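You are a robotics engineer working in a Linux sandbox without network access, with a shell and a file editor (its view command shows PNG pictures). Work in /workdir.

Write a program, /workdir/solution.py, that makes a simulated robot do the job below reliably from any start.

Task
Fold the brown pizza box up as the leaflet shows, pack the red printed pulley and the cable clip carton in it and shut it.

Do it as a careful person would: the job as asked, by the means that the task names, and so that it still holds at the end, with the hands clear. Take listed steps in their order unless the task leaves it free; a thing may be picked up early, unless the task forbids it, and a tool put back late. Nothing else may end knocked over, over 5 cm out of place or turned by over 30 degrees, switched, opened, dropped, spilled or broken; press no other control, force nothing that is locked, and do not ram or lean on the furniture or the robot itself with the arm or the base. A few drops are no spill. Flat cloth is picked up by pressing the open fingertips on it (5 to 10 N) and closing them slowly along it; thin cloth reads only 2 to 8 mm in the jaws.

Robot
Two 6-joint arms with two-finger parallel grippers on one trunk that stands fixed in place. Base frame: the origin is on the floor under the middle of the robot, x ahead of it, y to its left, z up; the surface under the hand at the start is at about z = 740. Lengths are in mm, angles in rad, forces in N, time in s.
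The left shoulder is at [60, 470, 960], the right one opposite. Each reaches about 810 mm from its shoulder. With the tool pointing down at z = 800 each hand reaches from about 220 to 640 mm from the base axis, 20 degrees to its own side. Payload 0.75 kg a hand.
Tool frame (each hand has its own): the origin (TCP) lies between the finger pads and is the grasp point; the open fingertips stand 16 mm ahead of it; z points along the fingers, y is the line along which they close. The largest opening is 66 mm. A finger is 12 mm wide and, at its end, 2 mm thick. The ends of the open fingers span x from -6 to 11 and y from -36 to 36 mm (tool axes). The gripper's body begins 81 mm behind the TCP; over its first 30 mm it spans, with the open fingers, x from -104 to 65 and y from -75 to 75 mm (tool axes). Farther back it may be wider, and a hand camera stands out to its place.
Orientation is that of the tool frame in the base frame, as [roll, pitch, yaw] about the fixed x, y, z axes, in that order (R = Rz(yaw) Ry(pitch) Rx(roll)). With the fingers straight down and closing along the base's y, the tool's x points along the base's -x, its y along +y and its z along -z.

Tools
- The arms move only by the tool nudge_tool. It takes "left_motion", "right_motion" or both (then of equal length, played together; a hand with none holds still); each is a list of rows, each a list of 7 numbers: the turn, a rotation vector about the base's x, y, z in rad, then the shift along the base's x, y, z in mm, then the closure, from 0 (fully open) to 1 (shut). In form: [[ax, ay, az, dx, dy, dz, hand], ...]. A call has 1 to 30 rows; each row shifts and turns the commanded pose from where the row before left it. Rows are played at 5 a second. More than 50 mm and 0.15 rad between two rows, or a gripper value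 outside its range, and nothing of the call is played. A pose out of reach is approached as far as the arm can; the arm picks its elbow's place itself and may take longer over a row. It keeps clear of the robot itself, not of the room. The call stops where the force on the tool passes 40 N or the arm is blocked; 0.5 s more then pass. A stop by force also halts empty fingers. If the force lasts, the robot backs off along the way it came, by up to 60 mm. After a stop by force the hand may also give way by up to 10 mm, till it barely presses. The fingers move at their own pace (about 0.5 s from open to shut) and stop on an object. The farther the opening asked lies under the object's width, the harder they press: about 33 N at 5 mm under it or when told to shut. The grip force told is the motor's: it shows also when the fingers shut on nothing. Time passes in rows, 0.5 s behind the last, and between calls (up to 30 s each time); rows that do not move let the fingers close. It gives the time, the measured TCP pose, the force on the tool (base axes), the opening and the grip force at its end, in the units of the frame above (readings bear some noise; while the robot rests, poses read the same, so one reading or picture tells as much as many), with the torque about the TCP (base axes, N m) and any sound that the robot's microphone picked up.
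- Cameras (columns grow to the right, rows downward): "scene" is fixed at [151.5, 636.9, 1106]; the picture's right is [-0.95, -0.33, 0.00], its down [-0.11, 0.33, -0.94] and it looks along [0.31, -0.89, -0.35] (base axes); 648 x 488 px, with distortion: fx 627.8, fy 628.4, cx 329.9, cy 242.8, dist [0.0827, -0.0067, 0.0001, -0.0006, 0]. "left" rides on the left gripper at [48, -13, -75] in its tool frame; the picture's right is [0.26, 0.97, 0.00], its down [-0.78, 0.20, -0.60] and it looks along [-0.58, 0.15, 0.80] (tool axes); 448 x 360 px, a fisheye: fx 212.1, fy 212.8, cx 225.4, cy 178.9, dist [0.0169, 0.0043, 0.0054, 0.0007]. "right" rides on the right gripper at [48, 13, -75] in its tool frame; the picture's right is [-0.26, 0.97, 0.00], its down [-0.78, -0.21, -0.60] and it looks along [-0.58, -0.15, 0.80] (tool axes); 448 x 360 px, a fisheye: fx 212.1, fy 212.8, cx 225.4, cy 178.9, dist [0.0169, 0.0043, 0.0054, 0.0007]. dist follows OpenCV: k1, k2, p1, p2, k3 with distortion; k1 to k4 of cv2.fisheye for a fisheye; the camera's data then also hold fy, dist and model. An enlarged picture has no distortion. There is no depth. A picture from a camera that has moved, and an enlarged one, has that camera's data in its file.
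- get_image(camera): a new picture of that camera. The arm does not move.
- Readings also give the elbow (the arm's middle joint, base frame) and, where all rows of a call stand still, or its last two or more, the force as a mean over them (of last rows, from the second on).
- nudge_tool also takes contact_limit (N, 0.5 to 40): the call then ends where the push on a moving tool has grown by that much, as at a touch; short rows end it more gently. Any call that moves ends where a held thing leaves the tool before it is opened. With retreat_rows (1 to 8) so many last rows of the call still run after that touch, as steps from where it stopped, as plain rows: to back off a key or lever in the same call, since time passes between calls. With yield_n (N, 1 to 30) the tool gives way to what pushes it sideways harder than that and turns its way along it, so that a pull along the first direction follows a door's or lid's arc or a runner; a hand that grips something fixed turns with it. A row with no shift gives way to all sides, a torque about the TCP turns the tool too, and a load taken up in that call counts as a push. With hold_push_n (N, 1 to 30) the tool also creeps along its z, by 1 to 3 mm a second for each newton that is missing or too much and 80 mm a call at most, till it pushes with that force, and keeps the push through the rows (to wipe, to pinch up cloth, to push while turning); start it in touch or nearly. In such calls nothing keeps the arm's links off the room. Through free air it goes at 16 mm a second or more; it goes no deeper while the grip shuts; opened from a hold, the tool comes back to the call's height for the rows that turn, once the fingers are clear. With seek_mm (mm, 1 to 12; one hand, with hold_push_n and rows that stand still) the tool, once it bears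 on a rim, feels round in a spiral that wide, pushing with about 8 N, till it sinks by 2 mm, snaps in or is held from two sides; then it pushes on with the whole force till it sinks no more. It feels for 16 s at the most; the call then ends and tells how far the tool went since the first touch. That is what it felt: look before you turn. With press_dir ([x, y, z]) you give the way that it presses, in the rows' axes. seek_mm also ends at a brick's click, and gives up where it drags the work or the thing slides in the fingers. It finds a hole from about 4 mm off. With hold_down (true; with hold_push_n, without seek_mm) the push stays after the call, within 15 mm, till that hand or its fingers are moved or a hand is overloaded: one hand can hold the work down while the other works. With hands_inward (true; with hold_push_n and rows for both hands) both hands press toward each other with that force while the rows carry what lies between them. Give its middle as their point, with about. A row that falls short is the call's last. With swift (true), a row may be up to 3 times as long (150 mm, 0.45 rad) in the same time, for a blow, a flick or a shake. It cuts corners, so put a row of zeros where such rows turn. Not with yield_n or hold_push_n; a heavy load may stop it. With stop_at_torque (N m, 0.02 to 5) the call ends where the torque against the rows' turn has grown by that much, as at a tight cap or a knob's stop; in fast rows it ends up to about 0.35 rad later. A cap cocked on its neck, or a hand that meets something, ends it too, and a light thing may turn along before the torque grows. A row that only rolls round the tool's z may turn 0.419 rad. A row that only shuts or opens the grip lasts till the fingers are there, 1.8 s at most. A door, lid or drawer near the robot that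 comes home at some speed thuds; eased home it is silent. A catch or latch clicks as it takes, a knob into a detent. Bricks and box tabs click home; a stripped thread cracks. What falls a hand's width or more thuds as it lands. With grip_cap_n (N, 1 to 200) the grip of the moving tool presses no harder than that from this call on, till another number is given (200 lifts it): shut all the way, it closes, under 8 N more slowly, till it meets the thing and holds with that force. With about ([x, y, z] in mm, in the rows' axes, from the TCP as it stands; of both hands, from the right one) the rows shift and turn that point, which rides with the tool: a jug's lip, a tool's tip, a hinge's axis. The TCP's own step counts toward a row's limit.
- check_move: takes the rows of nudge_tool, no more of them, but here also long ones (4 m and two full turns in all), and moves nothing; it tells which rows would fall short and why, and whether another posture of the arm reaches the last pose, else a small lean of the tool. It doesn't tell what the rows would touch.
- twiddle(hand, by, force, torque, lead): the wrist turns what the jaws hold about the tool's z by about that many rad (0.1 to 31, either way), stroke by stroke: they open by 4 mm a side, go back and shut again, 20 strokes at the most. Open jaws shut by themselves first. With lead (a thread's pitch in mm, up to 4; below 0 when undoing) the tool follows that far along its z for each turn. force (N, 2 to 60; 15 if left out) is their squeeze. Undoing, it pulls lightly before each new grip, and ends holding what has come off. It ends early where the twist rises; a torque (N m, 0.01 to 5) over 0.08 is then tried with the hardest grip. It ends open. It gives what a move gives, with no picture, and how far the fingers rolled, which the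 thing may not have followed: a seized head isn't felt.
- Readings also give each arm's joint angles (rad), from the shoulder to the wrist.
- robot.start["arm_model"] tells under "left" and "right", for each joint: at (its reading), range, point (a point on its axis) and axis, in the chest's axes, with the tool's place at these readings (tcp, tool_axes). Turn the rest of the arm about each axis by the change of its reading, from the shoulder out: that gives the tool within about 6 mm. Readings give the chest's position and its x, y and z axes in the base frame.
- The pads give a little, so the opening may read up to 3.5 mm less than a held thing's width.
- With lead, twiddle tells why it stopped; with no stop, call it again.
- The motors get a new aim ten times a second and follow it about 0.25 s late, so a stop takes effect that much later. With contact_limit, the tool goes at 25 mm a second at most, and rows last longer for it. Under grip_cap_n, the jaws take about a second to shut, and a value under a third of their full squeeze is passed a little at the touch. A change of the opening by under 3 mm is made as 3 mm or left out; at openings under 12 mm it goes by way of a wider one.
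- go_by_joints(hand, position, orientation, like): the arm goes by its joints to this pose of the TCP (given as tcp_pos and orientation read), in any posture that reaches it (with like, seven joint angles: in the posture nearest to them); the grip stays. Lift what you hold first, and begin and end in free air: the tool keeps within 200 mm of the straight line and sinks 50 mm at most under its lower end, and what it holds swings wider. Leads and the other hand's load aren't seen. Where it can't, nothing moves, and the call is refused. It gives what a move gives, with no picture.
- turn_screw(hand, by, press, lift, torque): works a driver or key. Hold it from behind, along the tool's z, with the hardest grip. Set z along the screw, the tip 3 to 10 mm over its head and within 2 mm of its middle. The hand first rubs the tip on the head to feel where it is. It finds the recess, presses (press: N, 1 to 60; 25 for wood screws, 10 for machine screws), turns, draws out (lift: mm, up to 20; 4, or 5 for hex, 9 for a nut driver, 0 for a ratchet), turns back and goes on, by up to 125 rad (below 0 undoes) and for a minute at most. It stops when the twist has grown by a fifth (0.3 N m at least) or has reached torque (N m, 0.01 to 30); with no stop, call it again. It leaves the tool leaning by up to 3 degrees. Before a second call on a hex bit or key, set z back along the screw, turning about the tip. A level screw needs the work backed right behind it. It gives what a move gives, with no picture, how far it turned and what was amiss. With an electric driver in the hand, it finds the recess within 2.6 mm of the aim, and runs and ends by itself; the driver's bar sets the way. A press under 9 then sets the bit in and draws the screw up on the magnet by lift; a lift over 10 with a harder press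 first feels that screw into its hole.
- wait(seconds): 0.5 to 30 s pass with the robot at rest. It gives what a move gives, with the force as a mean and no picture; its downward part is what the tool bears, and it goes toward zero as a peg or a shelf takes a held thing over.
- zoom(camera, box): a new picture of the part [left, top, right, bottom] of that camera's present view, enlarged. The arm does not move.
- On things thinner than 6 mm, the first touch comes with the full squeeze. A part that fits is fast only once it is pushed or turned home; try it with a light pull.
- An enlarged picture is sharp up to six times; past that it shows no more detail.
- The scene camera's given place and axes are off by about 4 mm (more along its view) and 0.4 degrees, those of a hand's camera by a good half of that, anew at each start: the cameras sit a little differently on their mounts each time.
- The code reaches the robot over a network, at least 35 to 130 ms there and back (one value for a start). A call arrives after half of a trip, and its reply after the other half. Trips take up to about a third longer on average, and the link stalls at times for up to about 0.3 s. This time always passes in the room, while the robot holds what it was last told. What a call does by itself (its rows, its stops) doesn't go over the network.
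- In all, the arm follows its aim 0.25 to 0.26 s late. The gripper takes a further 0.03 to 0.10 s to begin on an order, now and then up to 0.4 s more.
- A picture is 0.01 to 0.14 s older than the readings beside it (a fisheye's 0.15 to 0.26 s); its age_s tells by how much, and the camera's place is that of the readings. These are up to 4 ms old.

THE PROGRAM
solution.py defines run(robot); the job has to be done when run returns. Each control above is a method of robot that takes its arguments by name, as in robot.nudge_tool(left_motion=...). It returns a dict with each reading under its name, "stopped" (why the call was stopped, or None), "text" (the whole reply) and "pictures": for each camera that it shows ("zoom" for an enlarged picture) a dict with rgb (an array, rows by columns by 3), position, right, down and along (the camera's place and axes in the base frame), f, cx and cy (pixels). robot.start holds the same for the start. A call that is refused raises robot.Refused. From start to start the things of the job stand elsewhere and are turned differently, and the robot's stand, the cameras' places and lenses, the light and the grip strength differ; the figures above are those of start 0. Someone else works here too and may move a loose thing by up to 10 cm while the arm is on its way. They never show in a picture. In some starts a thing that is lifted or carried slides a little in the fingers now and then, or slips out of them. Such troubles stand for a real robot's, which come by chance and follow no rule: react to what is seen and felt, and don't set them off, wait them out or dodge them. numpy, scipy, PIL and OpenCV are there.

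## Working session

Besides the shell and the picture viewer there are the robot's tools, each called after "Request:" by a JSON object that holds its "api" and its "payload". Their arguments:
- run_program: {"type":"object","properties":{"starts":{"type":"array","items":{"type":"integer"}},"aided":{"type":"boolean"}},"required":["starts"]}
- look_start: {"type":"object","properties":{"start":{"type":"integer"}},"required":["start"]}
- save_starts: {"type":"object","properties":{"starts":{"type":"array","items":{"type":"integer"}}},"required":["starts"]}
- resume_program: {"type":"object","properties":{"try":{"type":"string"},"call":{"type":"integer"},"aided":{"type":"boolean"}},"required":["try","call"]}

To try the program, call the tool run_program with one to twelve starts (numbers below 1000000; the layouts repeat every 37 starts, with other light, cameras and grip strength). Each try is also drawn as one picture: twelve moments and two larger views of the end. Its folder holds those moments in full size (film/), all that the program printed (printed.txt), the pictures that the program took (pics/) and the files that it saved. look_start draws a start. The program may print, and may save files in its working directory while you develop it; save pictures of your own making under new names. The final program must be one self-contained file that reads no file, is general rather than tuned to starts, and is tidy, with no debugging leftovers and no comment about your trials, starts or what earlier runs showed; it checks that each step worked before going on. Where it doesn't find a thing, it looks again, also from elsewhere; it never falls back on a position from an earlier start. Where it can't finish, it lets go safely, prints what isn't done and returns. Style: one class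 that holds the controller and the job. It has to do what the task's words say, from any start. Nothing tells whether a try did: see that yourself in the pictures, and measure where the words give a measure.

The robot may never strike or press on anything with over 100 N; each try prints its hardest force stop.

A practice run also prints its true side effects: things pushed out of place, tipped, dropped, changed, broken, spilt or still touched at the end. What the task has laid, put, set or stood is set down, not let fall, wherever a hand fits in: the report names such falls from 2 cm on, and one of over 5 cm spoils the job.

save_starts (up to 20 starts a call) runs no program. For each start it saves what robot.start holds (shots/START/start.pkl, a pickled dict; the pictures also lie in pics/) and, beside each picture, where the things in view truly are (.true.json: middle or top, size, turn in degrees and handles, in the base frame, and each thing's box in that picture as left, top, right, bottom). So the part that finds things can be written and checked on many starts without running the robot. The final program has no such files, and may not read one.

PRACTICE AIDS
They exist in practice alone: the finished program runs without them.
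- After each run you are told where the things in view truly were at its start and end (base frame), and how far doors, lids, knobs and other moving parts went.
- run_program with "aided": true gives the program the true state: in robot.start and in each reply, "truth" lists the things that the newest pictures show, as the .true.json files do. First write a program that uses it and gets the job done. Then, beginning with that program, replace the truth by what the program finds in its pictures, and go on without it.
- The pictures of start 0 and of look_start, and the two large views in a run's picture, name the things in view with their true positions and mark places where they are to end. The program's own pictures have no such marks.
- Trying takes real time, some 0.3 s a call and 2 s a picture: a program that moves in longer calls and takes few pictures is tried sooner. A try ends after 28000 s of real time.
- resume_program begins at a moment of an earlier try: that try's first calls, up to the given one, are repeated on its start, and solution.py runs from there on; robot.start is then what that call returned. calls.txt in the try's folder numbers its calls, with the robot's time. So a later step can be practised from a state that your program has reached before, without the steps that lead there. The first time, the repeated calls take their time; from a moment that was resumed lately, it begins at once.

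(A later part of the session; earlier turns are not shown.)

Request:
{"api": "run_program", "payload": {"starts": [75,77,51,46,74,76,78,79,80,81,82,89], "aided": true}}

```text
start 75: the program ran to its end; ended at 837 s after 528 calls; force stops 0; side effects: none; picture: runs/076_start75/film.png
truly, at the start (base frame, mm): brown pizza box middle [387.0, 10.0, 741.0], turned -167.0 degrees; red printed pulley middle [596.0, -76.0, 748.0], turned -171.0 degrees; brown pizza box inside top [388.0, 8.0, 743.0], turned -167.0 degrees; cable clip carton middle [587.0, 59.0, 748.0], turned -170.0 degrees; brown pizza box wall top middle [357.0, 146.0, 741.0], turned to -0.0 degrees (shut 90.0, open 0.0); brown pizza box front wall middle [363.0, 118.0, 741.0], turned to -0.0 degrees (shut 90.0, open 0.0); brown pizza box inner wall middle [351.0, 172.0, 741.0], turned to 0.0 degrees (shut 90.0, open 0.0); brown pizza box right front ear middle [259.0, 96.0, 741.0], turned to -0.0 degrees (shut 90.0, open 0.0); brown pizza box right back ear middle [308.0, -121.0, 741.0], turned to 0.0 degrees (shut 90.0, open 0.0); brown pizza box left front ear middle [466.0, 143.0, 741.0], turned to -0.0 degrees (shut 90.0, open 0.0); brown pizza box right lid wing middle [342.0, -226.0, 741.0], turned to 0.0 degrees (shut 90.0, open 0.0); brown pizza box back wall middle [412.0, -99.0, 741.0], turned to -0.0 degrees (shut 90.0, open 0.0); brown pizza box right side middle [284.0, -13.0, 741.0], turned to 0.0 degrees (shut 90.0, open 0.0); brown pizza box lid middle [435.0, -202.0, 741.0], turned to 0.0 degrees (shut 90.0, open 0.0); brown pizza box left side middle [491.0, 33.0, 741.0], turned to 0.0 degrees (shut 90.0, open 0.0); red scrap tray middle [455.0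, 295.0, 754.0], turned -90.0 degrees
truly, at the end (base frame, mm): brown pizza box wall top middle [387.0, 149.0, 791.0], turned to 81.6 degrees (shut 90.0, open 0.0); brown pizza box back wall middle [384.0, -22.0, 766.0], turned to 87.6 degrees (shut 90.0, open 0.0); brown pizza box lid flap middle [387.0, 141.0, 774.0], turned to 88.3 degrees (shut 90.0, open 0.0); brown pizza box front wall middle [387.0, 153.0, 766.0], turned to 89.5 degrees (shut 90.0, open 0.0); brown pizza box inner wall middle [387.0, 145.0, 767.0], turned to 97.5 degrees (shut 90.0, open 0.0); red scrap tray middle [455.0, 295.0, 754.0], turned -90.0 degrees; brown pizza box lid middle [385.0, 59.0, 792.0], turned to 91.2 degrees (shut 90.0, open 0.0); black thumb nut middle [440.0, 438.0, 804.0], turned -90.0 degrees; brown pizza box right lid wing middle [313.0, 64.0, 774.0], turned to 102.4 degrees (shut 90.0, open 0.0); brown pizza box left side middle [467.0, 64.0, 766.0], turned to 89.1 degrees (shut 90.0, open 0.0); brown pizza box right side middle [304.0, 67.0, 766.0], turned to 89.1 degrees (shut 90.0, open 0.0); big white gear middle [440.0, 500.0, 808.0], turned -90.0 degrees; green bearing cover middle [440.0, 500.0, 791.0], turned -90.0 degrees; leaflet middle [752.0, -63.0, 873.0], turned -88.0 degrees; white carrying handle middle [275.0, -545.0, 790.0], turned 0.0 degrees; grey handle holder middle [275.0, -545.0, 750.0], turned -90.0 degrees
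truly, parts that move: brown pizza box wall top turns from 90 (shut) to 0 (open) degrees: -0 at the start, -0.1 to 97.1 on the way, 81.6 at the end; brown pizza box front wall turns from 90 (shut) to 0 (open) degrees: -0 at the start, -1.9 to 90.5 on the way, 89.5 at the end; brown pizza box inner wall turns from 90 (shut) to 0 (open) degrees: 0 at the start, 0 to 100.7 on the way, 97.5 at the end; brown pizza box right front ear turns from 90 (shut) to 0 (open) degrees: -0 at the start, -8.3 to 139.1 on the way, 89.6 at the end; brown pizza box right back ear turns from 90 (shut) to 0 (open) degrees: 0 at the start, -8.2 to 154.7 on the way, 91.3 at the end; brown pizza box left front ear turns from 90 (shut) to 0 (open) degrees: -0 at the start, -5.7 to 135.2 on the way, 89.6 at the end; brown pizza box right lid wing turns from 90 (shut) to 0 (open) degrees: 0 at the start, 0 to 172 on the way, 102.4 at the end; brown pizza box back wall turns from 90 (shut) to 0 (open) degrees: -0 at the start, -0.5 to 90.6 on the way, 87.6 at the end
fold_wall far: the far wall does not stand
fold_wall near: the near wall does not stand
fold_wing far: the far wing does not stand
fold_wing near: the near wing does not stand

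start 77: the program ran to its end; ended at 785 s after 490 calls; force stops 0; side effects: none; picture: runs/076_start77/film.png
truly, at the start (base frame, mm): brown pizza box middle [376.0, -2.0, 741.0], turned 168.0 degrees; red printed pulley middle [544.0, -101.0, 748.0], turned 149.0 degrees; brown pizza box inside top [375.0, -4.0, 743.0], turned 168.0 degrees; cable clip carton middle [568.0, 125.0, 748.0], turned -11.0 degrees; brown pizza box right front ear middle [296.0, 130.0, 741.0], turned to -0.0 degrees (shut 90.0, open 0.0); brown pizza box front wall middle [399.0, 106.0, 741.0], turned to -0.0 degrees (shut 90.0, open 0.0); brown pizza box wall top middle [405.0, 134.0, 741.0], turned to -0.0 degrees (shut 90.0, open 0.0); brown pizza box lid middle [329.0, -214.0, 741.0], turned to 0.0 degrees (shut 90.0, open 0.0); brown pizza box inner wall middle [411.0, 160.0, 741.0], turned to 0.0 degrees (shut 90.0, open 0.0); brown pizza box left lid wing middle [422.0, -238.0, 741.0], turned to 0.0 degrees (shut 90.0, open 0.0); brown pizza box right side middle [272.0, 21.0, 741.0], turned to 0.0 degrees (shut 90.0, open 0.0); brown pizza box back wall middle [352.0, -111.0, 741.0], turned to -0.0 degrees (shut 90.0, open 0.0); brown pizza box left back ear middle [455.0, -133.0, 741.0], turned to 0.0 degrees (shut 90.0, open 0.0); brown pizza box lid flap middle [307.0, -314.0, 741.0], turned to 0.0 degrees (shut 90.0, open 0.0); brown pizza box right lid wing middle [235.0, -197.0, 741.0], turned to 0.0 degrees (shut 90.0, open 0.0); brown pizza box left front ear middle [503.0, 85.0, 741.0], turned to -0.0 degrees (shut 90.0, open 0.0)
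truly, at the end (base frame, mm): brown pizza box inside top [381.0, 70.0, 743.0], turned 180.0 degrees; brown pizza box wall top middle [381.0, 155.0, 791.0], turned to 81.5 degrees (shut 90.0, open 0.0); brown pizza box back wall middle [380.0, -16.0, 766.0], turned to 87.5 degrees (shut 90.0, open 0.0); brown pizza box front wall middle [381.0, 159.0, 766.0], turned to 89.5 degrees (shut 90.0, open 0.0); brown pizza box lid flap middle [381.0, 147.0, 771.0], turned to 87.5 degrees (shut 90.0, open 0.0); brown pizza box inner wall middle [381.0, 152.0, 767.0], turned to 97.6 degrees (shut 90.0, open 0.0); brown pizza box lid middle [381.0, 65.0, 791.0], turned to 92.2 degrees (shut 90.0, open 0.0); red scrap tray middle [455.0, 345.0, 754.0], turned -90.0 degrees; brown pizza box right lid wing middle [308.0, 68.0, 772.0], turned to 102.3 degrees (shut 90.0, open 0.0); brown pizza box left side middle [462.0, 72.0, 766.0], turned to 89.2 degrees (shut 90.0, open 0.0); brown pizza box right side middle [299.0, 72.0, 766.0], turned to 89.2 degrees (shut 90.0, open 0.0); black thumb nut middle [440.0, 488.0, 804.0], turned -90.0 degrees; white carrying handle middle [275.0, -495.0, 790.0], turned 0.0 degrees; big white gear middle [440.0, 550.0, 808.0], turned -90.0 degrees; grey handle holder middle [275.0, -495.0, 750.0], turned -90.0 degrees; green bearing cover middle [440.0, 550.0, 791.0], turned -90.0 degrees
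truly, parts that move: brown pizza box right front ear turns from 90 (shut) to 0 (open) degrees: -0 at the start, -0 to 136.7 on the way, 89.6 at the end; brown pizza box front wall turns from 90 (shut) to 0 (open) degrees: -0 at the start, -0 to 90.5 on the way, 89.5 at the end; brown pizza box wall top turns from 90 (shut) to 0 (open) degrees: -0 at the start, -0 to 97.2 on the way, 81.5 at the end; brown pizza box lid turns from 90 (shut) to 0 (open) degrees: 0 at the start, -1.2 to 92.2 on the way, 92.2 at the end; brown pizza box inner wall turns from 90 (shut) to 0 (open) degrees: 0 at the start, 0 to 100.8 on the way, 97.6 at the end; brown pizza box left lid wing turns from 90 (shut) to 0 (open) degrees: 0 at the start, 0 to 172 on the way, 102.2 at the end; brown pizza box right side turns from 90 (shut) to 0 (open) degrees: 0 at the start, 0 to 105.2 on the way, 89.2 at the end; brown pizza box back wall turns from 90 (shut) to 0 (open) degrees: -0 at the start, -0.8 to 90.6 on the way, 87.5 at the end
fold_wall far: the far wall does not stand
fold_wing far: the far wing does not stand
fold_wing near: the near wing does not stand

start 51: the program ran to its end; ended at 669 s after 413 calls; force stops 0; side effects: none; picture: runs/076_start51/film.png
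truly, at the start (base frame, mm): brown pizza box middle [377.0, -5.0, 741.0], turned -169.0 degrees; red printed pulley middle [580.0, -26.0, 748.0], turned -105.0 degrees; brown pizza box inside top [377.0, -7.0, 743.0], turned -169.0 degrees; cable clip carton middle [594.0, 149.0, 748.0], turned -119.0 degrees; brown pizza box inner wall middle [346.0, 158.0, 741.0], turned to 0.0 degrees (shut 90.0, open 0.0); brown pizza box right back ear middle [293.0, -134.0, 741.0], turned to 0.0 degrees (shut 90.0, open 0.0); brown pizza box wall top middle [351.0, 131.0, 741.0], turned to -0.0 degrees (shut 90.0, open 0.0); brown pizza box back wall middle [398.0, -115.0, 741.0], turned to -0.0 degrees (shut 90.0, open 0.0); brown pizza box front wall middle [356.0, 104.0, 741.0], turned to -0.0 degrees (shut 90.0, open 0.0); brown pizza box right lid wing middle [324.0, -240.0, 741.0], turned to 0.0 degrees (shut 90.0, open 0.0); brown pizza box left front ear middle [460.0, 125.0, 741.0], turned to -0.0 degrees (shut 90.0, open 0.0); brown pizza box right side middle [273.0, -25.0, 741.0], turned to 0.0 degrees (shut 90.0, open 0.0); brown pizza box lid middle [417.0, -219.0, 741.0], turned to 0.0 degrees (shut 90.0, open 0.0); brown pizza box right front ear middle [252.0, 86.0, 741.0], turned to -0.0 degrees (shut 90.0, open 0.0); brown pizza box left back ear middle [502.0, -94.0, 741.0], turned to 0.0 degrees (shut 90.0, open 0.0); red scrap tray middle [455.0, 395.0, 754.0], turned -90.0 degrees
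truly, at the end (base frame, mm): brown pizza box wall top middle [382.0, 157.0, 791.0], turned to 82.0 degrees (shut 90.0, open 0.0); brown pizza box back wall middle [383.0, -14.0, 766.0], turned to 87.4 degrees (shut 90.0, open 0.0); brown pizza box lid flap middle [382.0, 149.0, 773.0], turned to 87.8 degrees (shut 90.0, open 0.0); brown pizza box front wall middle [382.0, 160.0, 766.0], turned to 89.5 degrees (shut 90.0, open 0.0); brown pizza box inner wall middle [382.0, 153.0, 767.0], turned to 97.0 degrees (shut 90.0, open 0.0); brown pizza box lid middle [382.0, 66.0, 792.0], turned to 91.7 degrees (shut 90.0, open 0.0); brown pizza box right lid wing middle [309.0, 69.0, 773.0], turned to 101.4 degrees (shut 90.0, open 0.0); brown pizza box left side middle [464.0, 74.0, 766.0], turned to 89.2 degrees (shut 90.0, open 0.0); red scrap tray middle [455.0, 395.0, 754.0], turned -90.0 degrees; brown pizza box right side middle [300.0, 73.0, 766.0], turned to 89.2 degrees (shut 90.0, open 0.0); white carrying handle middle [275.0, -445.0, 790.0], turned 0.0 degrees; grey handle holder middle [275.0, -445.0, 750.0], turned -90.0 degrees; black thumb nut middle [440.0, 538.0, 804.0], turned -90.0 degrees; teal caddy middle [445.0, -491.0, 757.0], turned -90.0 degrees; big white gear middle [440.0, 600.0, 808.0], turned -90.0 degrees; green bearing cover middle [440.0, 600.0, 791.0], turned -90.0 degrees
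truly, parts that move: brown pizza box inner wall turns from 90 (shut) to 0 (open) degrees: 0 at the start, 0 to 100.2 on the way, 97 at the end; brown pizza box right back ear turns from 90 (shut) to 0 (open) degrees: 0 at the start, -9.3 to 151.9 on the way, 89.6 at the end; brown pizza box wall top turns from 90 (shut) to 0 (open) degrees: -0 at the start, -0 to 97.3 on the way, 82 at the end; brown pizza box back wall turns from 90 (shut) to 0 (open) degrees: -0 at the start, -0.3 to 90.6 on the way, 87.4 at the end; brown pizza box front wall turns from 90 (shut) to 0 (open) degrees: -0 at the start, -1.6 to 90.5 on the way, 89.5 at the end; brown pizza box right lid wing turns from 90 (shut) to 0 (open) degrees: 0 at the start, 0 to 171 on the way, 101.4 at the end; brown pizza box left front ear turns from 90 (shut) to 0 (open) degrees: -0 at the start, -6.1 to 136.3 on the way, 89.6 at the end; brown pizza box right side turns from 90 (shut) to 0 (open) degrees: 0 at the start, 0 to 139.1 on the way, 89.2 at the end

start 46: the program ran to its end; ended at 787 s after 498 calls; force stops 1, the hardest at 40 N; side effects: none; picture: runs/076_start46/film.png
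truly, at the start (base frame, mm): brown pizza box middle [393.0, 12.0, 741.0], turned 178.0 degrees; red printed pulley middle [570.0, -10.0, 748.0], turned 12.0 degrees; brown pizza box inside top [393.0, 10.0, 743.0], turned 178.0 degrees; cable clip carton middle [612.0, -105.0, 748.0], turned 76.0 degrees; brown pizza box right front ear middle [291.0, 128.0, 741.0], turned to -0.0 degrees (shut 90.0, open 0.0); brown pizza box front wall middle [397.0, 123.0, 741.0], turned to -0.0 degrees (shut 90.0, open 0.0); brown pizza box wall top middle [397.0, 151.0, 741.0], turned to -0.0 degrees (shut 90.0, open 0.0); bed cleaner bottle middle [300.0, -690.0, 789.0], turned -90.0 degrees; brown pizza box inner wall middle [398.0, 179.0, 741.0], turned to 0.0 degrees (shut 90.0, open 0.0); purple bed glue middle [237.0, -735.0, 787.0], turned -90.0 degrees; brown pizza box right side middle [287.0, 16.0, 741.0], turned to 0.0 degrees (shut 90.0, open 0.0); red oil bottle middle [237.0, -800.0, 784.0], turned -90.0 degrees; brown pizza box left front ear middle [503.0, 121.0, 741.0], turned to -0.0 degrees (shut 90.0, open 0.0); orange dusting brush middle [237.0, -865.0, 782.0], turned -90.0 degrees; red scrap tray middle [455.0, 295.0, 754.0], turned -90.0 degrees; white carrying handle middle [275.0, -545.0, 790.0], turned 0.0 degrees
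truly, at the end (base frame, mm): brown pizza box inside top [371.0, 69.0, 743.0], turned -180.0 degrees; brown pizza box wall top middle [370.0, 154.0, 791.0], turned to 88.9 degrees (shut 90.0, open 0.0); brown pizza box back wall middle [372.0, -17.0, 766.0], turned to 87.5 degrees (shut 90.0, open 0.0); brown pizza box front wall middle [370.0, 158.0, 766.0], turned to 89.4 degrees (shut 90.0, open 0.0); brown pizza box lid flap middle [370.0, 146.0, 770.0], turned to 86.9 degrees (shut 90.0, open 0.0); brown pizza box inner wall middle [370.0, 150.0, 766.0], turned to 90.2 degrees (shut 90.0, open 0.0); red scrap tray middle [455.0, 295.0, 754.0], turned -90.0 degrees; brown pizza box lid middle [371.0, 64.0, 790.0], turned to 92.8 degrees (shut 90.0, open 0.0); black thumb nut middle [440.0, 438.0, 804.0], turned -90.0 degrees; brown pizza box right lid wing middle [298.0, 66.0, 771.0], turned to 102.2 degrees (shut 90.0, open 0.0); brown pizza box left side middle [453.0, 71.0, 766.0], turned to 89.3 degrees (shut 90.0, open 0.0); brown pizza box right side middle [289.0, 70.0, 766.0], turned to 89.6 degrees (shut 90.0, open 0.0); big white gear middle [440.0, 500.0, 808.0], turned -90.0 degrees; green bearing cover middle [440.0, 500.0, 791.0], turned -90.0 degrees; white carrying handle middle [275.0, -545.0, 790.0], turned 0.0 degrees; leaflet middle [768.0, -217.0, 873.0], turned -91.0 degrees
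truly, parts that move: brown pizza box right front ear turns from 90 (shut) to 0 (open) degrees: -0 at the start, -9.7 to 132.6 on the way, 89.6 at the end; brown pizza box front wall turns from 90 (shut) to 0 (open) degrees: -0 at the start, -1.2 to 90.5 on the way, 89.4 at the end; brown pizza box wall top turns from 90 (shut) to 0 (open) degrees: -0 at the start, -0 to 97.8 on the way, 88.9 at the end; brown pizza box inner wall turns from 90 (shut) to 0 (open) degrees: 0 at the start, 0 to 101 on the way, 90.2 at the end; brown pizza box right side turns from 90 (shut) to 0 (open) degrees: 0 at the start, 0 to 139.2 on the way, 89.6 at the end; brown pizza box left front ear turns from 90 (shut) to 0 (open) degrees: -0 at the start, -3.7 to 139.2 on the way, 89.6 at the end; brown pizza box lid turns from 90 (shut) to 0 (open) degrees: 0 at the start, -0.1 to 92.8 on the way, 92.8 at the end; brown pizza box back wall turns from 90 (shut) to 0 (open) degrees: -0 at the start, -0.1 to 90.6 on the way, 87.5 at the end
fold_wall near: stopped in row 2 (right hand): the force on the tool passed its limit at 40 N (the readings are from after the stop); the commanded pose is now the measured one
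fold_wing near: the near wing does not stand

start 74: the program ran to its end; ended at 661 s after 415 calls; force stops 0; side effects: none; picture: runs/076_start74/film.png
truly, at the start (base frame, mm): brown pizza box middle [380.0, -53.0, 741.0], turned -156.0 degrees; red printed pulley middle [580.0, 16.0, 748.0], turned 78.0 degrees; brown pizza box inside top [381.0, -55.0, 743.0], turned -156.0 degrees; cable clip carton middle [602.0, -97.0, 748.0], turned 87.0 degrees; brown pizza box right back ear middle [328.0, -197.0, 741.0], turned to 0.0 degrees (shut 90.0, open 0.0); brown pizza box right lid wing middle [381.0, -294.0, 741.0], turned to 0.0 degrees (shut 90.0, open 0.0); brown pizza box back wall middle [425.0, -155.0, 741.0], turned to -0.0 degrees (shut 90.0, open 0.0); brown pizza box lid middle [467.0, -252.0, 741.0], turned to 0.0 degrees (shut 90.0, open 0.0); brown pizza box right side middle [283.0, -96.0, 741.0], turned to 0.0 degrees (shut 90.0, open 0.0); brown pizza box wall top middle [324.0, 74.0, 741.0], turned to -0.0 degrees (shut 90.0, open 0.0); brown pizza box front wall middle [335.0, 48.0, 741.0], turned to -0.0 degrees (shut 90.0, open 0.0); brown pizza box inner wall middle [313.0, 99.0, 741.0], turned to 0.0 degrees (shut 90.0, open 0.0); brown pizza box left back ear middle [522.0, -112.0, 741.0], turned to 0.0 degrees (shut 90.0, open 0.0); brown pizza box left front ear middle [432.0, 92.0, 741.0], turned to -0.0 degrees (shut 90.0, open 0.0); brown pizza box left lid wing middle [557.0, -217.0, 741.0], turned to 0.0 degrees (shut 90.0, open 0.0); brown pizza box lid flap middle [508.0, -345.0, 741.0], turned to 0.0 degrees (shut 90.0, open 0.0)
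truly, at the end (base frame, mm): brown pizza box middle [381.0, 76.0, 741.0], turned -179.0 degrees; brown pizza box wall top middle [380.0, 160.0, 791.0], turned to 82.8 degrees (shut 90.0, open 0.0); brown pizza box back wall middle [382.0, -11.0, 766.0], turned to 87.5 degrees (shut 90.0, open 0.0); brown pizza box front wall middle [380.0, 163.0, 766.0], turned to 89.5 degrees (shut 90.0, open 0.0); brown pizza box lid flap middle [380.0, 152.0, 771.0], turned to 87.4 degrees (shut 90.0, open 0.0); brown pizza box inner wall middle [380.0, 156.0, 767.0], turned to 96.3 degrees (shut 90.0, open 0.0); brown pizza box lid middle [381.0, 69.0, 791.0], turned to 92.2 degrees (shut 90.0, open 0.0); red scrap tray middle [455.0, 345.0, 754.0], turned -90.0 degrees; brown pizza box right lid wing middle [308.0, 72.0, 772.0], turned to 101.4 degrees (shut 90.0, open 0.0); brown pizza box left side middle [463.0, 77.0, 766.0], turned to 89.2 degrees (shut 90.0, open 0.0); brown pizza box right side middle [300.0, 76.0, 766.0], turned to 91.5 degrees (shut 90.0, open 0.0); black thumb nut middle [440.0, 488.0, 804.0], turned -90.0 degrees; big white gear middle [440.0, 550.0, 808.0], turned -90.0 degrees; white carrying handle middle [275.0, -495.0, 790.0], turned 0.0 degrees; green bearing cover middle [440.0, 550.0, 791.0], turned -90.0 degrees; new drive shaft middle [440.0, 550.0, 790.0], turned -90.0 degrees
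truly, parts that move: brown pizza box right back ear turns from 90 (shut) to 0 (open) degrees: 0 at the start, -9.2 to 155.9 on the way, 89.7 at the end; brown pizza box right lid wing turns from 90 (shut) to 0 (open) degrees: 0 at the start, 0 to 170.7 on the way, 101.4 at the end; brown pizza box back wall turns from 90 (shut) to 0 (open) degrees: -0 at the start, -0.1 to 90.6 on the way, 87.5 at the end; brown pizza box lid turns from 90 (shut) to 0 (open) degrees: 0 at the start, -1.4 to 92.2 on the way, 92.2 at the end; brown pizza box right side turns from 90 (shut) to 0 (open) degrees: 0 at the start, 0 to 139 on the way, 91.5 at the end; brown pizza box wall top turns from 90 (shut) to 0 (open) degrees: -0 at the start, -0 to 97.2 on the way, 82.8 at the end; brown pizza box front wall turns from 90 (shut) to 0 (open) degrees: -0 at the start, -0.3 to 90.5 on the way, 89.5 at the end; brown pizza box inner wall turns from 90 (shut) to 0 (open) degrees: 0 at the start, 0 to 99.6 on the way, 96.3 at the end

start 76: the program ran to its end; ended at 675 s after 425 calls; force stops 0; side effects: none; picture: runs/076_start76/film.png
truly, at the start (base frame, mm): brown pizza box middle [416.0, 74.0, 741.0], turned -180.0 degrees; red printed pulley middle [619.0, -61.0, 748.0], turned 167.0 degrees; brown pizza box inside top [416.0, 72.0, 743.0], turned -180.0 degrees; cable clip carton middle [584.0, 223.0, 748.0], turned 111.0 degrees; brown pizza box right lid wing middle [321.0, -147.0, 741.0], turned to 0.0 degrees (shut 90.0, open 0.0); clogged drive shaft middle [505.0, 770.0, 779.0], turned -90.0 degrees; brown pizza box lid middle [417.0, -143.0, 741.0], turned to 0.0 degrees (shut 90.0, open 0.0); brown pizza box right back ear middle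 [311.0, -38.0, 741.0], turned to 0.0 degrees (shut 90.0, open 0.0); big white gear middle [490.0, 600.0, 808.0], turned -90.0 degrees; brown pizza box back wall middle [417.0, -37.0, 741.0], turned to -0.0 degrees (shut 90.0, open 0.0); green bearing cover middle [490.0, 600.0, 791.0], turned -90.0 degrees; orange shaft holder middle [505.0, 770.0, 747.0], turned -90.0 degrees; brown pizza box lid flap middle [418.0, -245.0, 741.0], turned to 0.0 degrees (shut 90.0, open 0.0); black thumb nut middle [490.0, 538.0, 804.0], turned -90.0 degrees; brown pizza box left lid wing middle [513.0, -146.0, 741.0], turned to 0.0 degrees (shut 90.0, open 0.0); brown pizza box right side middle [310.0, 73.0, 741.0], turned to 0.0 degrees (shut 90.0, open 0.0)
truly, at the end (base frame, mm): brown pizza box middle [385.0, 75.0, 741.0], turned -179.0 degrees; brown pizza box inside top [385.0, 74.0, 743.0], turned -179.0 degrees; brown pizza box wall top middle [384.0, 159.0, 791.0], turned to 83.4 degrees (shut 90.0, open 0.0); brown pizza box back wall middle [386.0, -12.0, 766.0], turned to 87.5 degrees (shut 90.0, open 0.0); brown pizza box front wall middle [384.0, 162.0, 766.0], turned to 89.4 degrees (shut 90.0, open 0.0); brown pizza box inner wall middle [384.0, 155.0, 767.0], turned to 95.7 degrees (shut 90.0, open 0.0); brown pizza box lid flap middle [385.0, 151.0, 769.0], turned to 86.8 degrees (shut 90.0, open 0.0); brown pizza box lid middle [385.0, 68.0, 790.0], turned to 92.9 degrees (shut 90.0, open 0.0); brown pizza box left side middle [466.0, 76.0, 766.0], turned to 91.5 degrees (shut 90.0, open 0.0); brown pizza box right lid wing middle [312.0, 71.0, 771.0], turned to 100.4 degrees (shut 90.0, open 0.0); brown pizza box right side middle [304.0, 74.0, 766.0],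 turned to 89.3 degrees (shut 90.0, open 0.0); red scrap tray middle [505.0, 395.0, 754.0], turned -90.0 degrees; white carrying handle middle [325.0, -445.0, 790.0], turned 0.0 degrees; grey handle holder middle [325.0, -445.0, 750.0], turned -90.0 degrees; black thumb nut middle [490.0, 538.0, 804.0], turned -90.0 degrees; teal caddy middle [495.0, -491.0, 757.0], turned -90.0 degrees
truly, parts that move: brown pizza box right lid wing turns from 90 (shut) to 0 (open) degrees: 0 at the start, -0.1 to 169.7 on the way, 100.4 at the end; brown pizza box lid turns from 90 (shut) to 0 (open) degrees: 0 at the start, -1.2 to 92.9 on the way, 92.9 at the end; brown pizza box right back ear turns from 90 (shut) to 0 (open) degrees: 0 at the start, -8.6 to 152.3 on the way, 89.6 at the end; brown pizza box back wall turns from 90 (shut) to 0 (open) degrees: -0 at the start, -0.5 to 90.5 on the way, 87.5 at the end; brown pizza box lid flap turns from 90 (shut) to 0 (open) degrees: 0 at the start, 0 to 123.4 on the way, 86.8 at the end; brown pizza box left lid wing turns from 90 (shut) to 0 (open) degrees: 0 at the start, 0 to 169.8 on the way, 100.4 at the end; brown pizza box right side turns from 90 (shut) to 0 (open) degrees: 0 at the start, 0 to 138.7 on the way, 89.3 at the end; brown pizza box front wall turns from 90 (shut) to 0 (open) degrees: -0 at the start, -0 to 90.5 on the way, 89.4 at the end

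start 78: the program ran to its end; ended at 671 s after 424 calls; force stops 0; side effects: none; picture: runs/076_start78/film.png
truly, at the start (base frame, mm): brown pizza box middle [362.0, 58.0, 741.0], turned -150.0 degrees; red printed pulley middle [605.0, 107.0, 748.0], turned -29.0 degrees; brown pizza box inside top [363.0, 56.0, 743.0], turned -150.0 degrees; cable clip carton middle [595.0, -26.0, 748.0], turned -9.0 degrees; brown pizza box left front ear middle [398.0, 208.0, 741.0], turned to -0.0 degrees (shut 90.0, open 0.0); brown pizza box right back ear middle [326.0, -91.0, 741.0], turned to 0.0 degrees (shut 90.0, open 0.0); red scrap tray middle [455.0, 345.0, 754.0], turned -90.0 degrees; brown pizza box wall top middle [293.0, 178.0, 741.0], turned to -0.0 degrees (shut 90.0, open 0.0); brown pizza box inner wall middle [279.0, 202.0, 741.0], turned to 0.0 degrees (shut 90.0, open 0.0); brown pizza box front wall middle [307.0, 154.0, 741.0], turned to -0.0 degrees (shut 90.0, open 0.0); brown pizza box back wall middle [418.0, -39.0, 741.0], turned to -0.0 degrees (shut 90.0, open 0.0); brown pizza box left side middle [454.0, 111.0, 741.0], turned to 0.0 degrees (shut 90.0, open 0.0); brown pizza box right side middle [270.0, 4.0, 741.0], turned to 0.0 degrees (shut 90.0, open 0.0); brown pizza box right lid wing middle [390.0, -181.0, 741.0], turned to 0.0 degrees (shut 90.0, open 0.0); brown pizza box lid middle [471.0, -130.0, 741.0], turned to 0.0 degrees (shut 90.0, open 0.0); black thumb nut middle [440.0, 488.0, 804.0], turned -90.0 degrees
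truly, at the end (base frame, mm): brown pizza box wall top middle [385.0, 151.0, 791.0], turned to 82.2 degrees (shut 90.0, open 0.0); brown pizza box back wall middle [381.0, -21.0, 766.0], turned to 87.4 degrees (shut 90.0, open 0.0); brown pizza box front wall middle [385.0, 154.0, 766.0], turned to 89.5 degrees (shut 90.0, open 0.0); brown pizza box lid flap middle [385.0, 142.0, 771.0], turned to 87.4 degrees (shut 90.0, open 0.0); brown pizza box inner wall middle [385.0, 147.0, 767.0], turned to 96.8 degrees (shut 90.0, open 0.0); brown pizza box lid middle [383.0, 60.0, 791.0], turned to 92.3 degrees (shut 90.0, open 0.0); red scrap tray middle [455.0, 345.0, 754.0], turned -90.0 degrees; brown pizza box right lid wing middle [310.0, 65.0, 772.0], turned to 101.9 degrees (shut 90.0, open 0.0); brown pizza box left side middle [465.0, 65.0, 766.0], turned to 89.2 degrees (shut 90.0, open 0.0); brown pizza box right side middle [302.0, 69.0, 766.0], turned to 91.5 degrees (shut 90.0, open 0.0); black thumb nut middle [440.0, 488.0, 804.0], turned -90.0 degrees; white carrying handle middle [275.0, -495.0, 790.0], turned 0.0 degrees; grey handle holder middle [275.0, -495.0, 750.0], turned -90.0 degrees; big white gear middle [440.0, 550.0, 808.0], turned -90.0 degrees; green bearing cover middle [440.0, 550.0, 791.0], turned -90.0 degrees; new drive shaft middle [440.0, 550.0, 790.0], turned -90.0 degrees
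truly, parts that move: brown pizza box left front ear turns from 90 (shut) to 0 (open) degrees: -0 at the start, -4.5 to 134.4 on the way, 89.6 at the end; brown pizza box right back ear turns from 90 (shut) to 0 (open) degrees: 0 at the start, -5.9 to 152.1 on the way, 89.5 at the end; brown pizza box wall top turns from 90 (shut) to 0 (open) degrees: -0 at the start, -0 to 97 on the way, 82.2 at the end; brown pizza box inner wall turns from 90 (shut) to 0 (open) degrees: 0 at the start, 0 to 100.1 on the way, 96.8 at the end; brown pizza box front wall turns from 90 (shut) to 0 (open) degrees: -0 at the start, -1.7 to 90.5 on the way, 89.5 at the end; brown pizza box back wall turns from 90 (shut) to 0 (open) degrees: -0 at the start, -0.4 to 90.5 on the way, 87.4 at the end; brown pizza box left side turns from 90 (shut) to 0 (open) degrees: 0 at the start, 0 to 136.7 on the way, 89.2 at the end; brown pizza box right side turns from 90 (shut) to 0 (open) degrees: 0 at the start, 0 to 137.4 on the way, 91.5 at the end

start 79: the program ran to its end; ended at 710 s after 457 calls; force stops 1, the hardest at 40 N; side effects: none; picture: runs/076_start79/film.png
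truly, at the start (base frame, mm): brown pizza box middle [385.0, 95.0, 741.0], turned 174.0 degrees; red printed pulley middle [557.0, 130.0, 748.0], turned -78.0 degrees; brown pizza box inside top [385.0, 93.0, 743.0], turned 174.0 degrees; cable clip carton middle [542.0, -112.0, 748.0], turned 17.0 degrees; bed cleaner bottle middle [300.0, -640.0, 789.0], turned -90.0 degrees; purple bed glue middle [237.0, -685.0, 787.0], turned -90.0 degrees; red oil bottle middle [237.0, -750.0, 784.0], turned -90.0 degrees; orange dusting brush middle [237.0, -815.0, 782.0], turned -90.0 degrees; teal caddy middle [445.0, -541.0, 757.0], turned -90.0 degrees; white carrying handle middle [275.0, -495.0, 790.0], turned 0.0 degrees; brown pizza box front wall middle [397.0, 205.0, 741.0], turned to -0.0 degrees (shut 90.0, open 0.0); brown pizza box wall top middle [400.0, 233.0, 741.0], turned to -0.0 degrees (shut 90.0, open 0.0); brown pizza box right front ear middle [292.0, 218.0, 741.0], turned to -0.0 degrees (shut 90.0, open 0.0); brown pizza box inner wall middle [403.0, 260.0, 741.0], turned to 0.0 degrees (shut 90.0, open 0.0); grey handle holder middle [275.0, -495.0, 750.0], turned -90.0 degrees; brown pizza box right side middle [280.0, 106.0, 741.0], turned to 0.0 degrees (shut 90.0, open 0.0)
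truly, at the end (base frame, mm): brown pizza box wall top middle [372.0, 156.0, 791.0], turned to 83.3 degrees (shut 90.0, open 0.0); brown pizza box back wall middle [369.0, -15.0, 766.0], turned to 87.5 degrees (shut 90.0, open 0.0); brown pizza box front wall middle [372.0, 159.0, 766.0], turned to 89.4 degrees (shut 90.0, open 0.0); brown pizza box lid flap middle [372.0, 148.0, 771.0], turned to 87.3 degrees (shut 90.0, open 0.0); brown pizza box inner wall middle [372.0, 152.0, 767.0], turned to 95.8 degrees (shut 90.0, open 0.0); brown pizza box lid middle [371.0, 65.0, 791.0], turned to 92.3 degrees (shut 90.0, open 0.0); red scrap tray middle [455.0, 345.0, 754.0], turned -90.0 degrees; brown pizza box left side middle [452.0, 71.0, 766.0], turned to 89.2 degrees (shut 90.0, open 0.0); brown pizza box right lid wing middle [298.0, 70.0, 772.0], turned to 102.2 degrees (shut 90.0, open 0.0); brown pizza box right side middle [290.0, 73.0, 766.0], turned to 91.5 degrees (shut 90.0, open 0.0); black thumb nut middle [440.0, 488.0, 804.0], turned -90.0 degrees; white carrying handle middle [275.0, -495.0, 790.0], turned 0.0 degrees; big white gear middle [440.0, 550.0, 808.0], turned -90.0 degrees; grey handle holder middle [275.0, -495.0, 750.0], turned -90.0 degrees; leaflet middle [712.0, -70.0, 873.0], turned -88.0 degrees; green bearing cover middle [440.0, 550.0, 791.0], turned -90.0 degrees
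truly, parts that move: brown pizza box front wall turns from 90 (shut) to 0 (open) degrees: -0 at the start, -0 to 90.5 on the way, 89.4 at the end; brown pizza box wall top turns from 90 (shut) to 0 (open) degrees: -0 at the start, -0 to 96.8 on the way, 83.3 at the end; brown pizza box right front ear turns from 90 (shut) to 0 (open) degrees: -0 at the start, -11.6 to 131 on the way, 89.6 at the end; brown pizza box inner wall turns from 90 (shut) to 0 (open) degrees: 0 at the start, 0 to 100.5 on the way, 95.8 at the end; brown pizza box right side turns from 90 (shut) to 0 (open) degrees: 0 at the start, 0 to 140.1 on the way, 91.5 at the end; brown pizza box lid turns from 90 (shut) to 0 (open) degrees: 0 at the start, -1.2 to 92.3 on the way, 92.3 at the end; brown pizza box lid flap turns from 90 (shut) to 0 (open) degrees: 0 at the start, 0 to 123 on the way, 87.3 at the end; brown pizza box left lid wing turns from 90 (shut) to 0 (open) degrees: 0 at the start, 0 to 172 on the way, 102 at the end
pack pulley: stopped in row 2 (left hand): the force on the tool passed its limit at 40 N (the readings are from after the stop); the commanded pose is now the measured one

start 80: the program ran to its end; ended at 671 s after 422 calls; force stops 0; side effects: none; picture: runs/076_start80/film.png
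truly, at the start (base frame, mm): brown pizza box middle [424.0, -28.0, 741.0], turned -159.0 degrees; red printed pulley middle [646.0, 85.0, 748.0], turned 87.0 degrees; brown pizza box inside top [425.0, -29.0, 743.0], turned -159.0 degrees; cable clip carton middle [628.0, -110.0, 748.0], turned 156.0 degrees; purple bed glue middle [287.0, -735.0, 787.0], turned -90.0 degrees; bed cleaner bottle middle [350.0, -690.0, 789.0], turned -90.0 degrees; red oil bottle middle [287.0, -800.0, 784.0], turned -90.0 degrees; orange dusting brush middle [287.0, -865.0, 782.0], turned -90.0 degrees; brown pizza box inner wall middle [364.0, 127.0, 741.0], turned to 0.0 degrees (shut 90.0, open 0.0); white carrying handle middle [325.0, -545.0, 790.0], turned 0.0 degrees; brown pizza box wall top middle [374.0, 102.0, 741.0], turned to -0.0 degrees (shut 90.0, open 0.0); brown pizza box front wall middle [384.0, 76.0, 741.0], turned to -0.0 degrees (shut 90.0, open 0.0); brown pizza box left front ear middle [482.0, 115.0, 741.0], turned to -0.0 degrees (shut 90.0, open 0.0); grey handle holder middle [325.0, -545.0, 750.0], turned -90.0 degrees; red scrap tray middle [505.0, 295.0, 754.0], turned -90.0 degrees; teal caddy middle [495.0, -591.0, 757.0], turned -90.0 degrees
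truly, at the end (base frame, mm): brown pizza box wall top middle [375.0, 160.0, 791.0], turned to 86.7 degrees (shut 90.0, open 0.0); brown pizza box back wall middle [373.0, -11.0, 766.0], turned to 87.7 degrees (shut 90.0, open 0.0); brown pizza box front wall middle [375.0, 163.0, 766.0], turned to 89.4 degrees (shut 90.0, open 0.0); brown pizza box lid flap middle [374.0, 152.0, 771.0], turned to 87.7 degrees (shut 90.0, open 0.0); brown pizza box inner wall middle [375.0, 156.0, 767.0], turned to 92.4 degrees (shut 90.0, open 0.0); brown pizza box lid middle [374.0, 69.0, 791.0], turned to 92.0 degrees (shut 90.0, open 0.0); red scrap tray middle [505.0, 295.0, 754.0], turned -90.0 degrees; brown pizza box right lid wing middle [300.0, 74.0, 772.0], turned to 100.5 degrees (shut 90.0, open 0.0); brown pizza box left side middle [455.0, 75.0, 766.0], turned to 89.2 degrees (shut 90.0, open 0.0); black thumb nut middle [490.0, 438.0, 804.0], turned -90.0 degrees; brown pizza box right side middle [292.0, 77.0, 766.0], turned to 89.2 degrees (shut 90.0, open 0.0); big white gear middle [490.0, 500.0, 808.0], turned -90.0 degrees; green bearing cover middle [490.0, 500.0, 791.0], turned -90.0 degrees; white carrying handle middle [325.0, -545.0, 790.0], turned 0.0 degrees; grey handle holder middle [325.0, -545.0, 750.0], turned -90.0 degrees; leaflet middle [792.0, -215.0, 873.0], turned -90.0 degrees
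truly, parts that move: brown pizza box inner wall turns from 90 (shut) to 0 (open) degrees: 0 at the start, -0.1 to 100.9 on the way, 92.4 at the end; brown pizza box wall top turns from 90 (shut) to 0 (open) degrees: -0 at the start, -0.3 to 97.8 on the way, 86.7 at the end; brown pizza box front wall turns from 90 (shut) to 0 (open) degrees: -0 at the start, -3 to 90.5 on the way, 89.4 at the end; brown pizza box left front ear turns from 90 (shut) to 0 (open) degrees: -0 at the start, -3.4 to 135.8 on the way, 89.6 at the end; brown pizza box right back ear turns from 90 (shut) to 0 (open) degrees: 0 at the start, -9.6 to 158.4 on the way, 92.2 at the end; brown pizza box back wall turns from 90 (shut) to 0 (open) degrees: -0 at the start, -0.1 to 90.6 on the way, 87.7 at the end; brown pizza box right side turns from 90 (shut) to 0 (open) degrees: 0 at the start, 0 to 139.2 on the way, 89.2 at the end; brown pizza box right lid wing turns from 90 (shut) to 0 (open) degrees: 0 at the start, 0 to 169.2 on the way, 100.5 at the end

start 81: the program ran to its end; ended at 660 s after 419 calls; force stops 0; side effects: none; picture: runs/076_start81/film.png
truly, at the start (base frame, mm): brown pizza box middle [439.0, 204.0, 741.0], turned 173.0 degrees; red printed pulley middle [644.0, 135.0, 748.0], turned -147.0 degrees; brown pizza box inside top [439.0, 202.0, 743.0], turned 173.0 degrees; cable clip carton middle [635.0, -68.0, 748.0], turned 69.0 degrees; orange dusting brush middle [287.0, -665.0, 782.0], turned -90.0 degrees; red oil bottle middle [287.0, -600.0, 784.0], turned -90.0 degrees; purple bed glue middle [287.0, -535.0, 787.0], turned -90.0 degrees; bed cleaner bottle middle [350.0, -490.0, 789.0], turned -90.0 degrees; brown pizza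 box inner wall middle [460.0, 369.0, 741.0], turned to 0.0 degrees (shut 90.0, open 0.0); brown pizza box wall top middle [457.0, 342.0, 741.0], turned to -0.0 degrees (shut 90.0, open 0.0); brown pizza box front wall middle [453.0, 314.0, 741.0], turned to -0.0 degrees (shut 90.0, open 0.0); red scrap tray middle [505.0, 495.0, 754.0], turned -90.0 degrees; brown pizza box right front ear middle [348.0, 329.0, 741.0], turned to -0.0 degrees (shut 90.0, open 0.0); yellow cloth middle [478.0, -781.0, 757.0], its own corners [[558.0, -703.0, 743.0], [541.0, -744.0, 743.0], [386.0, -837.0, 743.0], [402.0, -698.0, 743.0]], 35% lying open; brown pizza box left front ear middle [558.0, 302.0, 741.0], turned to -0.0 degrees (shut 90.0, open 0.0); black thumb nut middle [490.0, 638.0, 804.0], turned -90.0 degrees
truly, at the end (base frame, mm): brown pizza box wall top middle [384.0, 156.0, 791.0], turned to 82.5 degrees (shut 90.0, open 0.0); white carrying handle middle [325.0, -345.0, 790.0], turned 0.0 degrees; brown pizza box back wall middle [388.0, -15.0, 766.0], turned to 87.5 degrees (shut 90.0, open 0.0); brown pizza box front wall middle [384.0, 159.0, 766.0], turned to 89.5 degrees (shut 90.0, open 0.0); brown pizza box lid flap middle [385.0, 148.0, 771.0], turned to 87.4 degrees (shut 90.0, open 0.0); brown pizza box inner wall middle [384.0, 152.0, 767.0], turned to 96.6 degrees (shut 90.0, open 0.0); grey handle holder middle [325.0, -345.0, 750.0], turned -90.0 degrees; brown pizza box lid middle [386.0, 66.0, 791.0], turned to 92.3 degrees (shut 90.0, open 0.0); brown pizza box right lid wing middle [313.0, 67.0, 772.0], turned to 102.1 degrees (shut 90.0, open 0.0); brown pizza box left side middle [468.0, 74.0, 766.0], turned to 89.2 degrees (shut 90.0,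 open 0.0); brown pizza box right side middle [304.0, 71.0, 766.0], turned to 89.2 degrees (shut 90.0, open 0.0); teal caddy middle [495.0, -391.0, 757.0], turned -90.0 degrees; bed cleaner bottle middle [350.0, -490.0, 789.0], turned -90.0 degrees; red scrap tray middle [505.0, 495.0, 754.0], turned -90.0 degrees; purple bed glue middle [287.0, -535.0, 787.0], turned -90.0 degrees; black thumb nut middle [490.0, 638.0, 804.0], turned -90.0 degrees
truly, parts that move: brown pizza box inner wall turns from 90 (shut) to 0 (open) degrees: 0 at the start, 0 to 99.9 on the way, 96.6 at the end; brown pizza box wall top turns from 90 (shut) to 0 (open) degrees: -0 at the start, -0 to 96.7 on the way, 82.5 at the end; brown pizza box front wall turns from 90 (shut) to 0 (open) degrees: -0 at the start, -0 to 90.1 on the way, 89.5 at the end; brown pizza box right front ear turns from 90 (shut) to 0 (open) degrees: -0 at the start, -8.9 to 131.9 on the way, 89.6 at the end; brown pizza box left front ear turns from 90 (shut) to 0 (open) degrees: -0 at the start, -4.5 to 139.4 on the way, 89.6 at the end; brown pizza box lid flap turns from 90 (shut) to 0 (open) degrees: 0 at the start, 0 to 126.8 on the way, 87.4 at the end; brown pizza box right side turns from 90 (shut) to 0 (open) degrees: 0 at the start, 0 to 138.8 on the way, 89.2 at the end; brown pizza box right back ear turns from 90 (shut) to 0 (open) degrees: 0 at the start, -8.9 to 154.3 on the way, 89.6 at the end

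start 82: the program ran to its end; ended at 640 s after 403 calls; force stops 0; side effects: none; picture: runs/076_start82/film.png
truly, at the start (base frame, mm): brown pizza box middle [337.0, -21.0, 741.0], turned 173.0 degrees; red printed pulley middle [575.0, 106.0, 748.0], turned -80.0 degrees; brown pizza box inside top [336.0, -22.0, 743.0], turned 173.0 degrees; cable clip carton middle [531.0, -120.0, 748.0], turned 119.0 degrees; brown pizza box inner wall middle [356.0, 145.0, 741.0], turned to 0.0 degrees (shut 90.0, open 0.0); brown pizza box wall top middle [353.0, 117.0, 741.0], turned to -0.0 degrees (shut 90.0, open 0.0); brown pizza box front wall middle [349.0, 90.0, 741.0], turned to -0.0 degrees (shut 90.0, open 0.0); brown pizza box left front ear middle [455.0, 79.0, 741.0], turned to -0.0 degrees (shut 90.0, open 0.0); brown pizza box right front ear middle [244.0, 103.0, 741.0], turned to -0.0 degrees (shut 90.0, open 0.0); brown pizza box left lid wing middle [407.0, -251.0, 741.0], turned to 0.0 degrees (shut 90.0, open 0.0); brown pizza box lid middle [312.0, -237.0, 741.0], turned to 0.0 degrees (shut 90.0, open 0.0); red scrap tray middle [455.0, 345.0, 754.0], turned -90.0 degrees; brown pizza box back wall middle [324.0, -131.0, 741.0], turned to -0.0 degrees (shut 90.0, open 0.0); brown pizza box left back ear middle [429.0, -143.0, 741.0], turned to 0.0 degrees (shut 90.0, open 0.0); brown pizza box left side middle [442.0, -33.0, 741.0], turned to 0.0 degrees (shut 90.0, open 0.0); brown pizza box lid flap middle [300.0, -337.0, 741.0], turned to 0.0 degrees (shut 90.0, open 0.0)
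truly, at the end (base frame, mm): brown pizza box inside top [383.0, 71.0, 743.0], turned -179.0 degrees; brown pizza box wall top middle [382.0, 157.0, 791.0], turned to 82.0 degrees (shut 90.0, open 0.0); brown pizza box back wall middle [384.0, -15.0, 766.0], turned to 87.7 degrees (shut 90.0, open 0.0); brown pizza box front wall middle [382.0, 160.0, 766.0], turned to 89.5 degrees (shut 90.0, open 0.0); brown pizza box lid flap middle [382.0, 148.0, 771.0], turned to 87.5 degrees (shut 90.0, open 0.0); brown pizza box inner wall middle [382.0, 153.0, 767.0], turned to 97.1 degrees (shut 90.0, open 0.0); brown pizza box lid middle [383.0, 66.0, 791.0], turned to 92.2 degrees (shut 90.0, open 0.0); red scrap tray middle [455.0, 345.0, 754.0], turned -90.0 degrees; brown pizza box right lid wing middle [309.0, 68.0, 772.0], turned to 100.8 degrees (shut 90.0, open 0.0); brown pizza box left side middle [464.0, 74.0, 766.0], turned to 89.2 degrees (shut 90.0, open 0.0); brown pizza box right side middle [301.0, 72.0, 766.0], turned to 89.2 degrees (shut 90.0, open 0.0); black thumb nut middle [440.0, 488.0, 804.0], turned -90.0 degrees; white carrying handle middle [275.0, -495.0, 790.0], turned 0.0 degrees; big white gear middle [440.0, 550.0, 808.0], turned -90.0 degrees; grey handle holder middle [275.0, -495.0, 750.0], turned -90.0 degrees; green bearing cover middle [440.0, 550.0, 791.0], turned -90.0 degrees
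truly, parts that move: brown pizza box inner wall turns from 90 (shut) to 0 (open) degrees: 0 at the start, 0 to 99.7 on the way, 97.1 at the end; brown pizza box wall top turns from 90 (shut) to 0 (open) degrees: -0 at the start, -0 to 97.4 on the way, 82 at the end; brown pizza box front wall turns from 90 (shut) to 0 (open) degrees: -0 at the start, -0 to 90.5 on the way, 89.5 at the end; brown pizza box left front ear turns from 90 (shut) to 0 (open) degrees: -0 at the start, -2.7 to 135.8 on the way, 89.6 at the end; brown pizza box right front ear turns from 90 (shut) to 0 (open) degrees: -0 at the start, -3.3 to 141.2 on the way, 89.6 at the end; brown pizza box left lid wing turns from 90 (shut) to 0 (open) degrees: 0 at the start, 0 to 166 on the way, 97.1 at the end; brown pizza box lid turns from 90 (shut) to 0 (open) degrees: 0 at the start, -0.1 to 92.2 on the way, 92.2 at the end; brown pizza box back wall turns from 90 (shut) to 0 (open) degrees: -0 at the start, -0.5 to 90.6 on the way, 87.7 at the end

start 89: the program ran to its end; ended at 648 s after 398 calls; force stops 0; side effects: none; picture: runs/076_start89/film.png
truly, at the start (base frame, mm): brown pizza box middle [356.0, 87.0, 741.0], turned -175.0 degrees; red printed pulley middle [573.0, 210.0, 748.0], turned 4.0 degrees; brown pizza box inside top [356.0, 86.0, 743.0], turned -175.0 degrees; cable clip carton middle [570.0, -207.0, 748.0], turned -5.0 degrees; brown pizza box lid middle [374.0, -129.0, 741.0], turned to 0.0 degrees (shut 90.0, open 0.0); brown pizza box right lid wing middle [279.0, -141.0, 741.0], turned to 0.0 degrees (shut 90.0, open 0.0); brown pizza box back wall middle [365.0, -24.0, 741.0], turned to -0.0 degrees (shut 90.0, open 0.0); brown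 pizza box right back ear middle [259.0, -32.0, 741.0], turned to 0.0 degrees (shut 90.0, open 0.0); brown pizza box lid flap middle [382.0, -230.0, 741.0], turned to 0.0 degrees (shut 90.0, open 0.0); brown pizza box left lid wing middle [470.0, -124.0, 741.0], turned to 0.0 degrees (shut 90.0, open 0.0); brown pizza box left back ear middle [471.0, -14.0, 741.0], turned to 0.0 degrees (shut 90.0, open 0.0); big white gear middle [440.0, 600.0, 808.0], turned -90.0 degrees; brown pizza box right side middle [250.0, 78.0, 741.0], turned to 0.0 degrees (shut 90.0, open 0.0); clogged drive shaft middle [455.0, 770.0, 779.0], turned -90.0 degrees; green bearing cover middle [440.0, 600.0, 791.0], turned -90.0 degrees; new drive shaft middle [440.0, 600.0, 790.0], turned -90.0 degrees
truly, at the end (base frame, mm): brown pizza box inside top [382.0, 71.0, 743.0], turned 180.0 degrees; brown pizza box wall top middle [382.0, 156.0, 791.0], turned to 82.9 degrees (shut 90.0, open 0.0); brown pizza box back wall middle [382.0, -15.0, 766.0], turned to 87.6 degrees (shut 90.0, open 0.0); brown pizza box front wall middle [382.0, 159.0, 766.0], turned to 89.5 degrees (shut 90.0, open 0.0); brown pizza box inner wall middle [382.0, 152.0, 767.0], turned to 96.2 degrees (shut 90.0, open 0.0); brown pizza box lid flap middle [382.0, 148.0, 768.0], turned to 86.6 degrees (shut 90.0, open 0.0); brown pizza box lid middle [382.0, 65.0, 789.0], turned to 93.2 degrees (shut 90.0, open 0.0); brown pizza box left side middle [464.0, 72.0, 766.0], turned to 89.3 degrees (shut 90.0, open 0.0); brown pizza box right lid wing middle [309.0, 68.0, 771.0], turned to 101.8 degrees (shut 90.0, open 0.0); brown pizza box right side middle [300.0, 72.0, 766.0], turned to 89.3 degrees (shut 90.0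, open 0.0); red scrap tray middle [455.0, 395.0, 754.0], turned -90.0 degrees; white carrying handle middle [275.0, -445.0, 790.0], turned 0.0 degrees; grey handle holder middle [275.0, -445.0, 750.0], turned -90.0 degrees; black thumb nut middle [440.0, 538.0, 804.0], turned -90.0 degrees; teal caddy middle [445.0, -491.0, 757.0], turned -90.0 degrees; big white gear middle [440.0, 600.0, 808.0], turned -90.0 degrees
truly, parts that move: brown pizza box lid turns from 90 (shut) to 0 (open) degrees: 0 at the start, -0.1 to 93.2 on the way, 93.2 at the end; brown pizza box right lid wing turns from 90 (shut) to 0 (open) degrees: 0 at the start, 0 to 171.8 on the way, 101.8 at the end; brown pizza box back wall turns from 90 (shut) to 0 (open) degrees: -0 at the start, -0.2 to 90.6 on the way, 87.6 at the end; brown pizza box right back ear turns from 90 (shut) to 0 (open) degrees: 0 at the start, -6.4 to 155.4 on the way, 89.7 at the end; brown pizza box lid flap turns from 90 (shut) to 0 (open) degrees: 0 at the start, 0 to 121.9 on the way, 86.6 at the end; brown pizza box left lid wing turns from 90 (shut) to 0 (open) degrees: 0 at the start, 0 to 168.8 on the way, 99.9 at the end; brown pizza box left back ear turns from 90 (shut) to 0 (open) degrees: 0 at the start, -2.2 to 159.2 on the way, 89.7 at the end; brown pizza box right side turns from 90 (shut) to 0 (open) degrees: 0 at the start, 0 to 137.7 on the way, 89.3 at the end
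```

```bash
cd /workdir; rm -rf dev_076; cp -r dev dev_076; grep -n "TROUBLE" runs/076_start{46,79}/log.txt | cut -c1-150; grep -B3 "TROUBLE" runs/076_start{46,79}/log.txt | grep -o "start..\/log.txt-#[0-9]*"
```

```text
runs/076_start46/log.txt:104:!! TROUBLE fold_wall near: stopped in row 2 (right hand): the force on the tool passed its limit at 40 N (the readings ar
runs/076_start46/log.txt:364:!! TROUBLE fold_wing near: the near wing does not stand
runs/076_start79/log.txt:465:!! TROUBLE pack pulley: stopped in row 2 (left hand): the force on the tool passed its limit at 40 N (the readings are fr
start46/log.txt-#72
start46/log.txt-#73
start79/log.txt-#332
start79/log.txt-#333
start79/log.txt-#334grep: warning: stray \ before /
```

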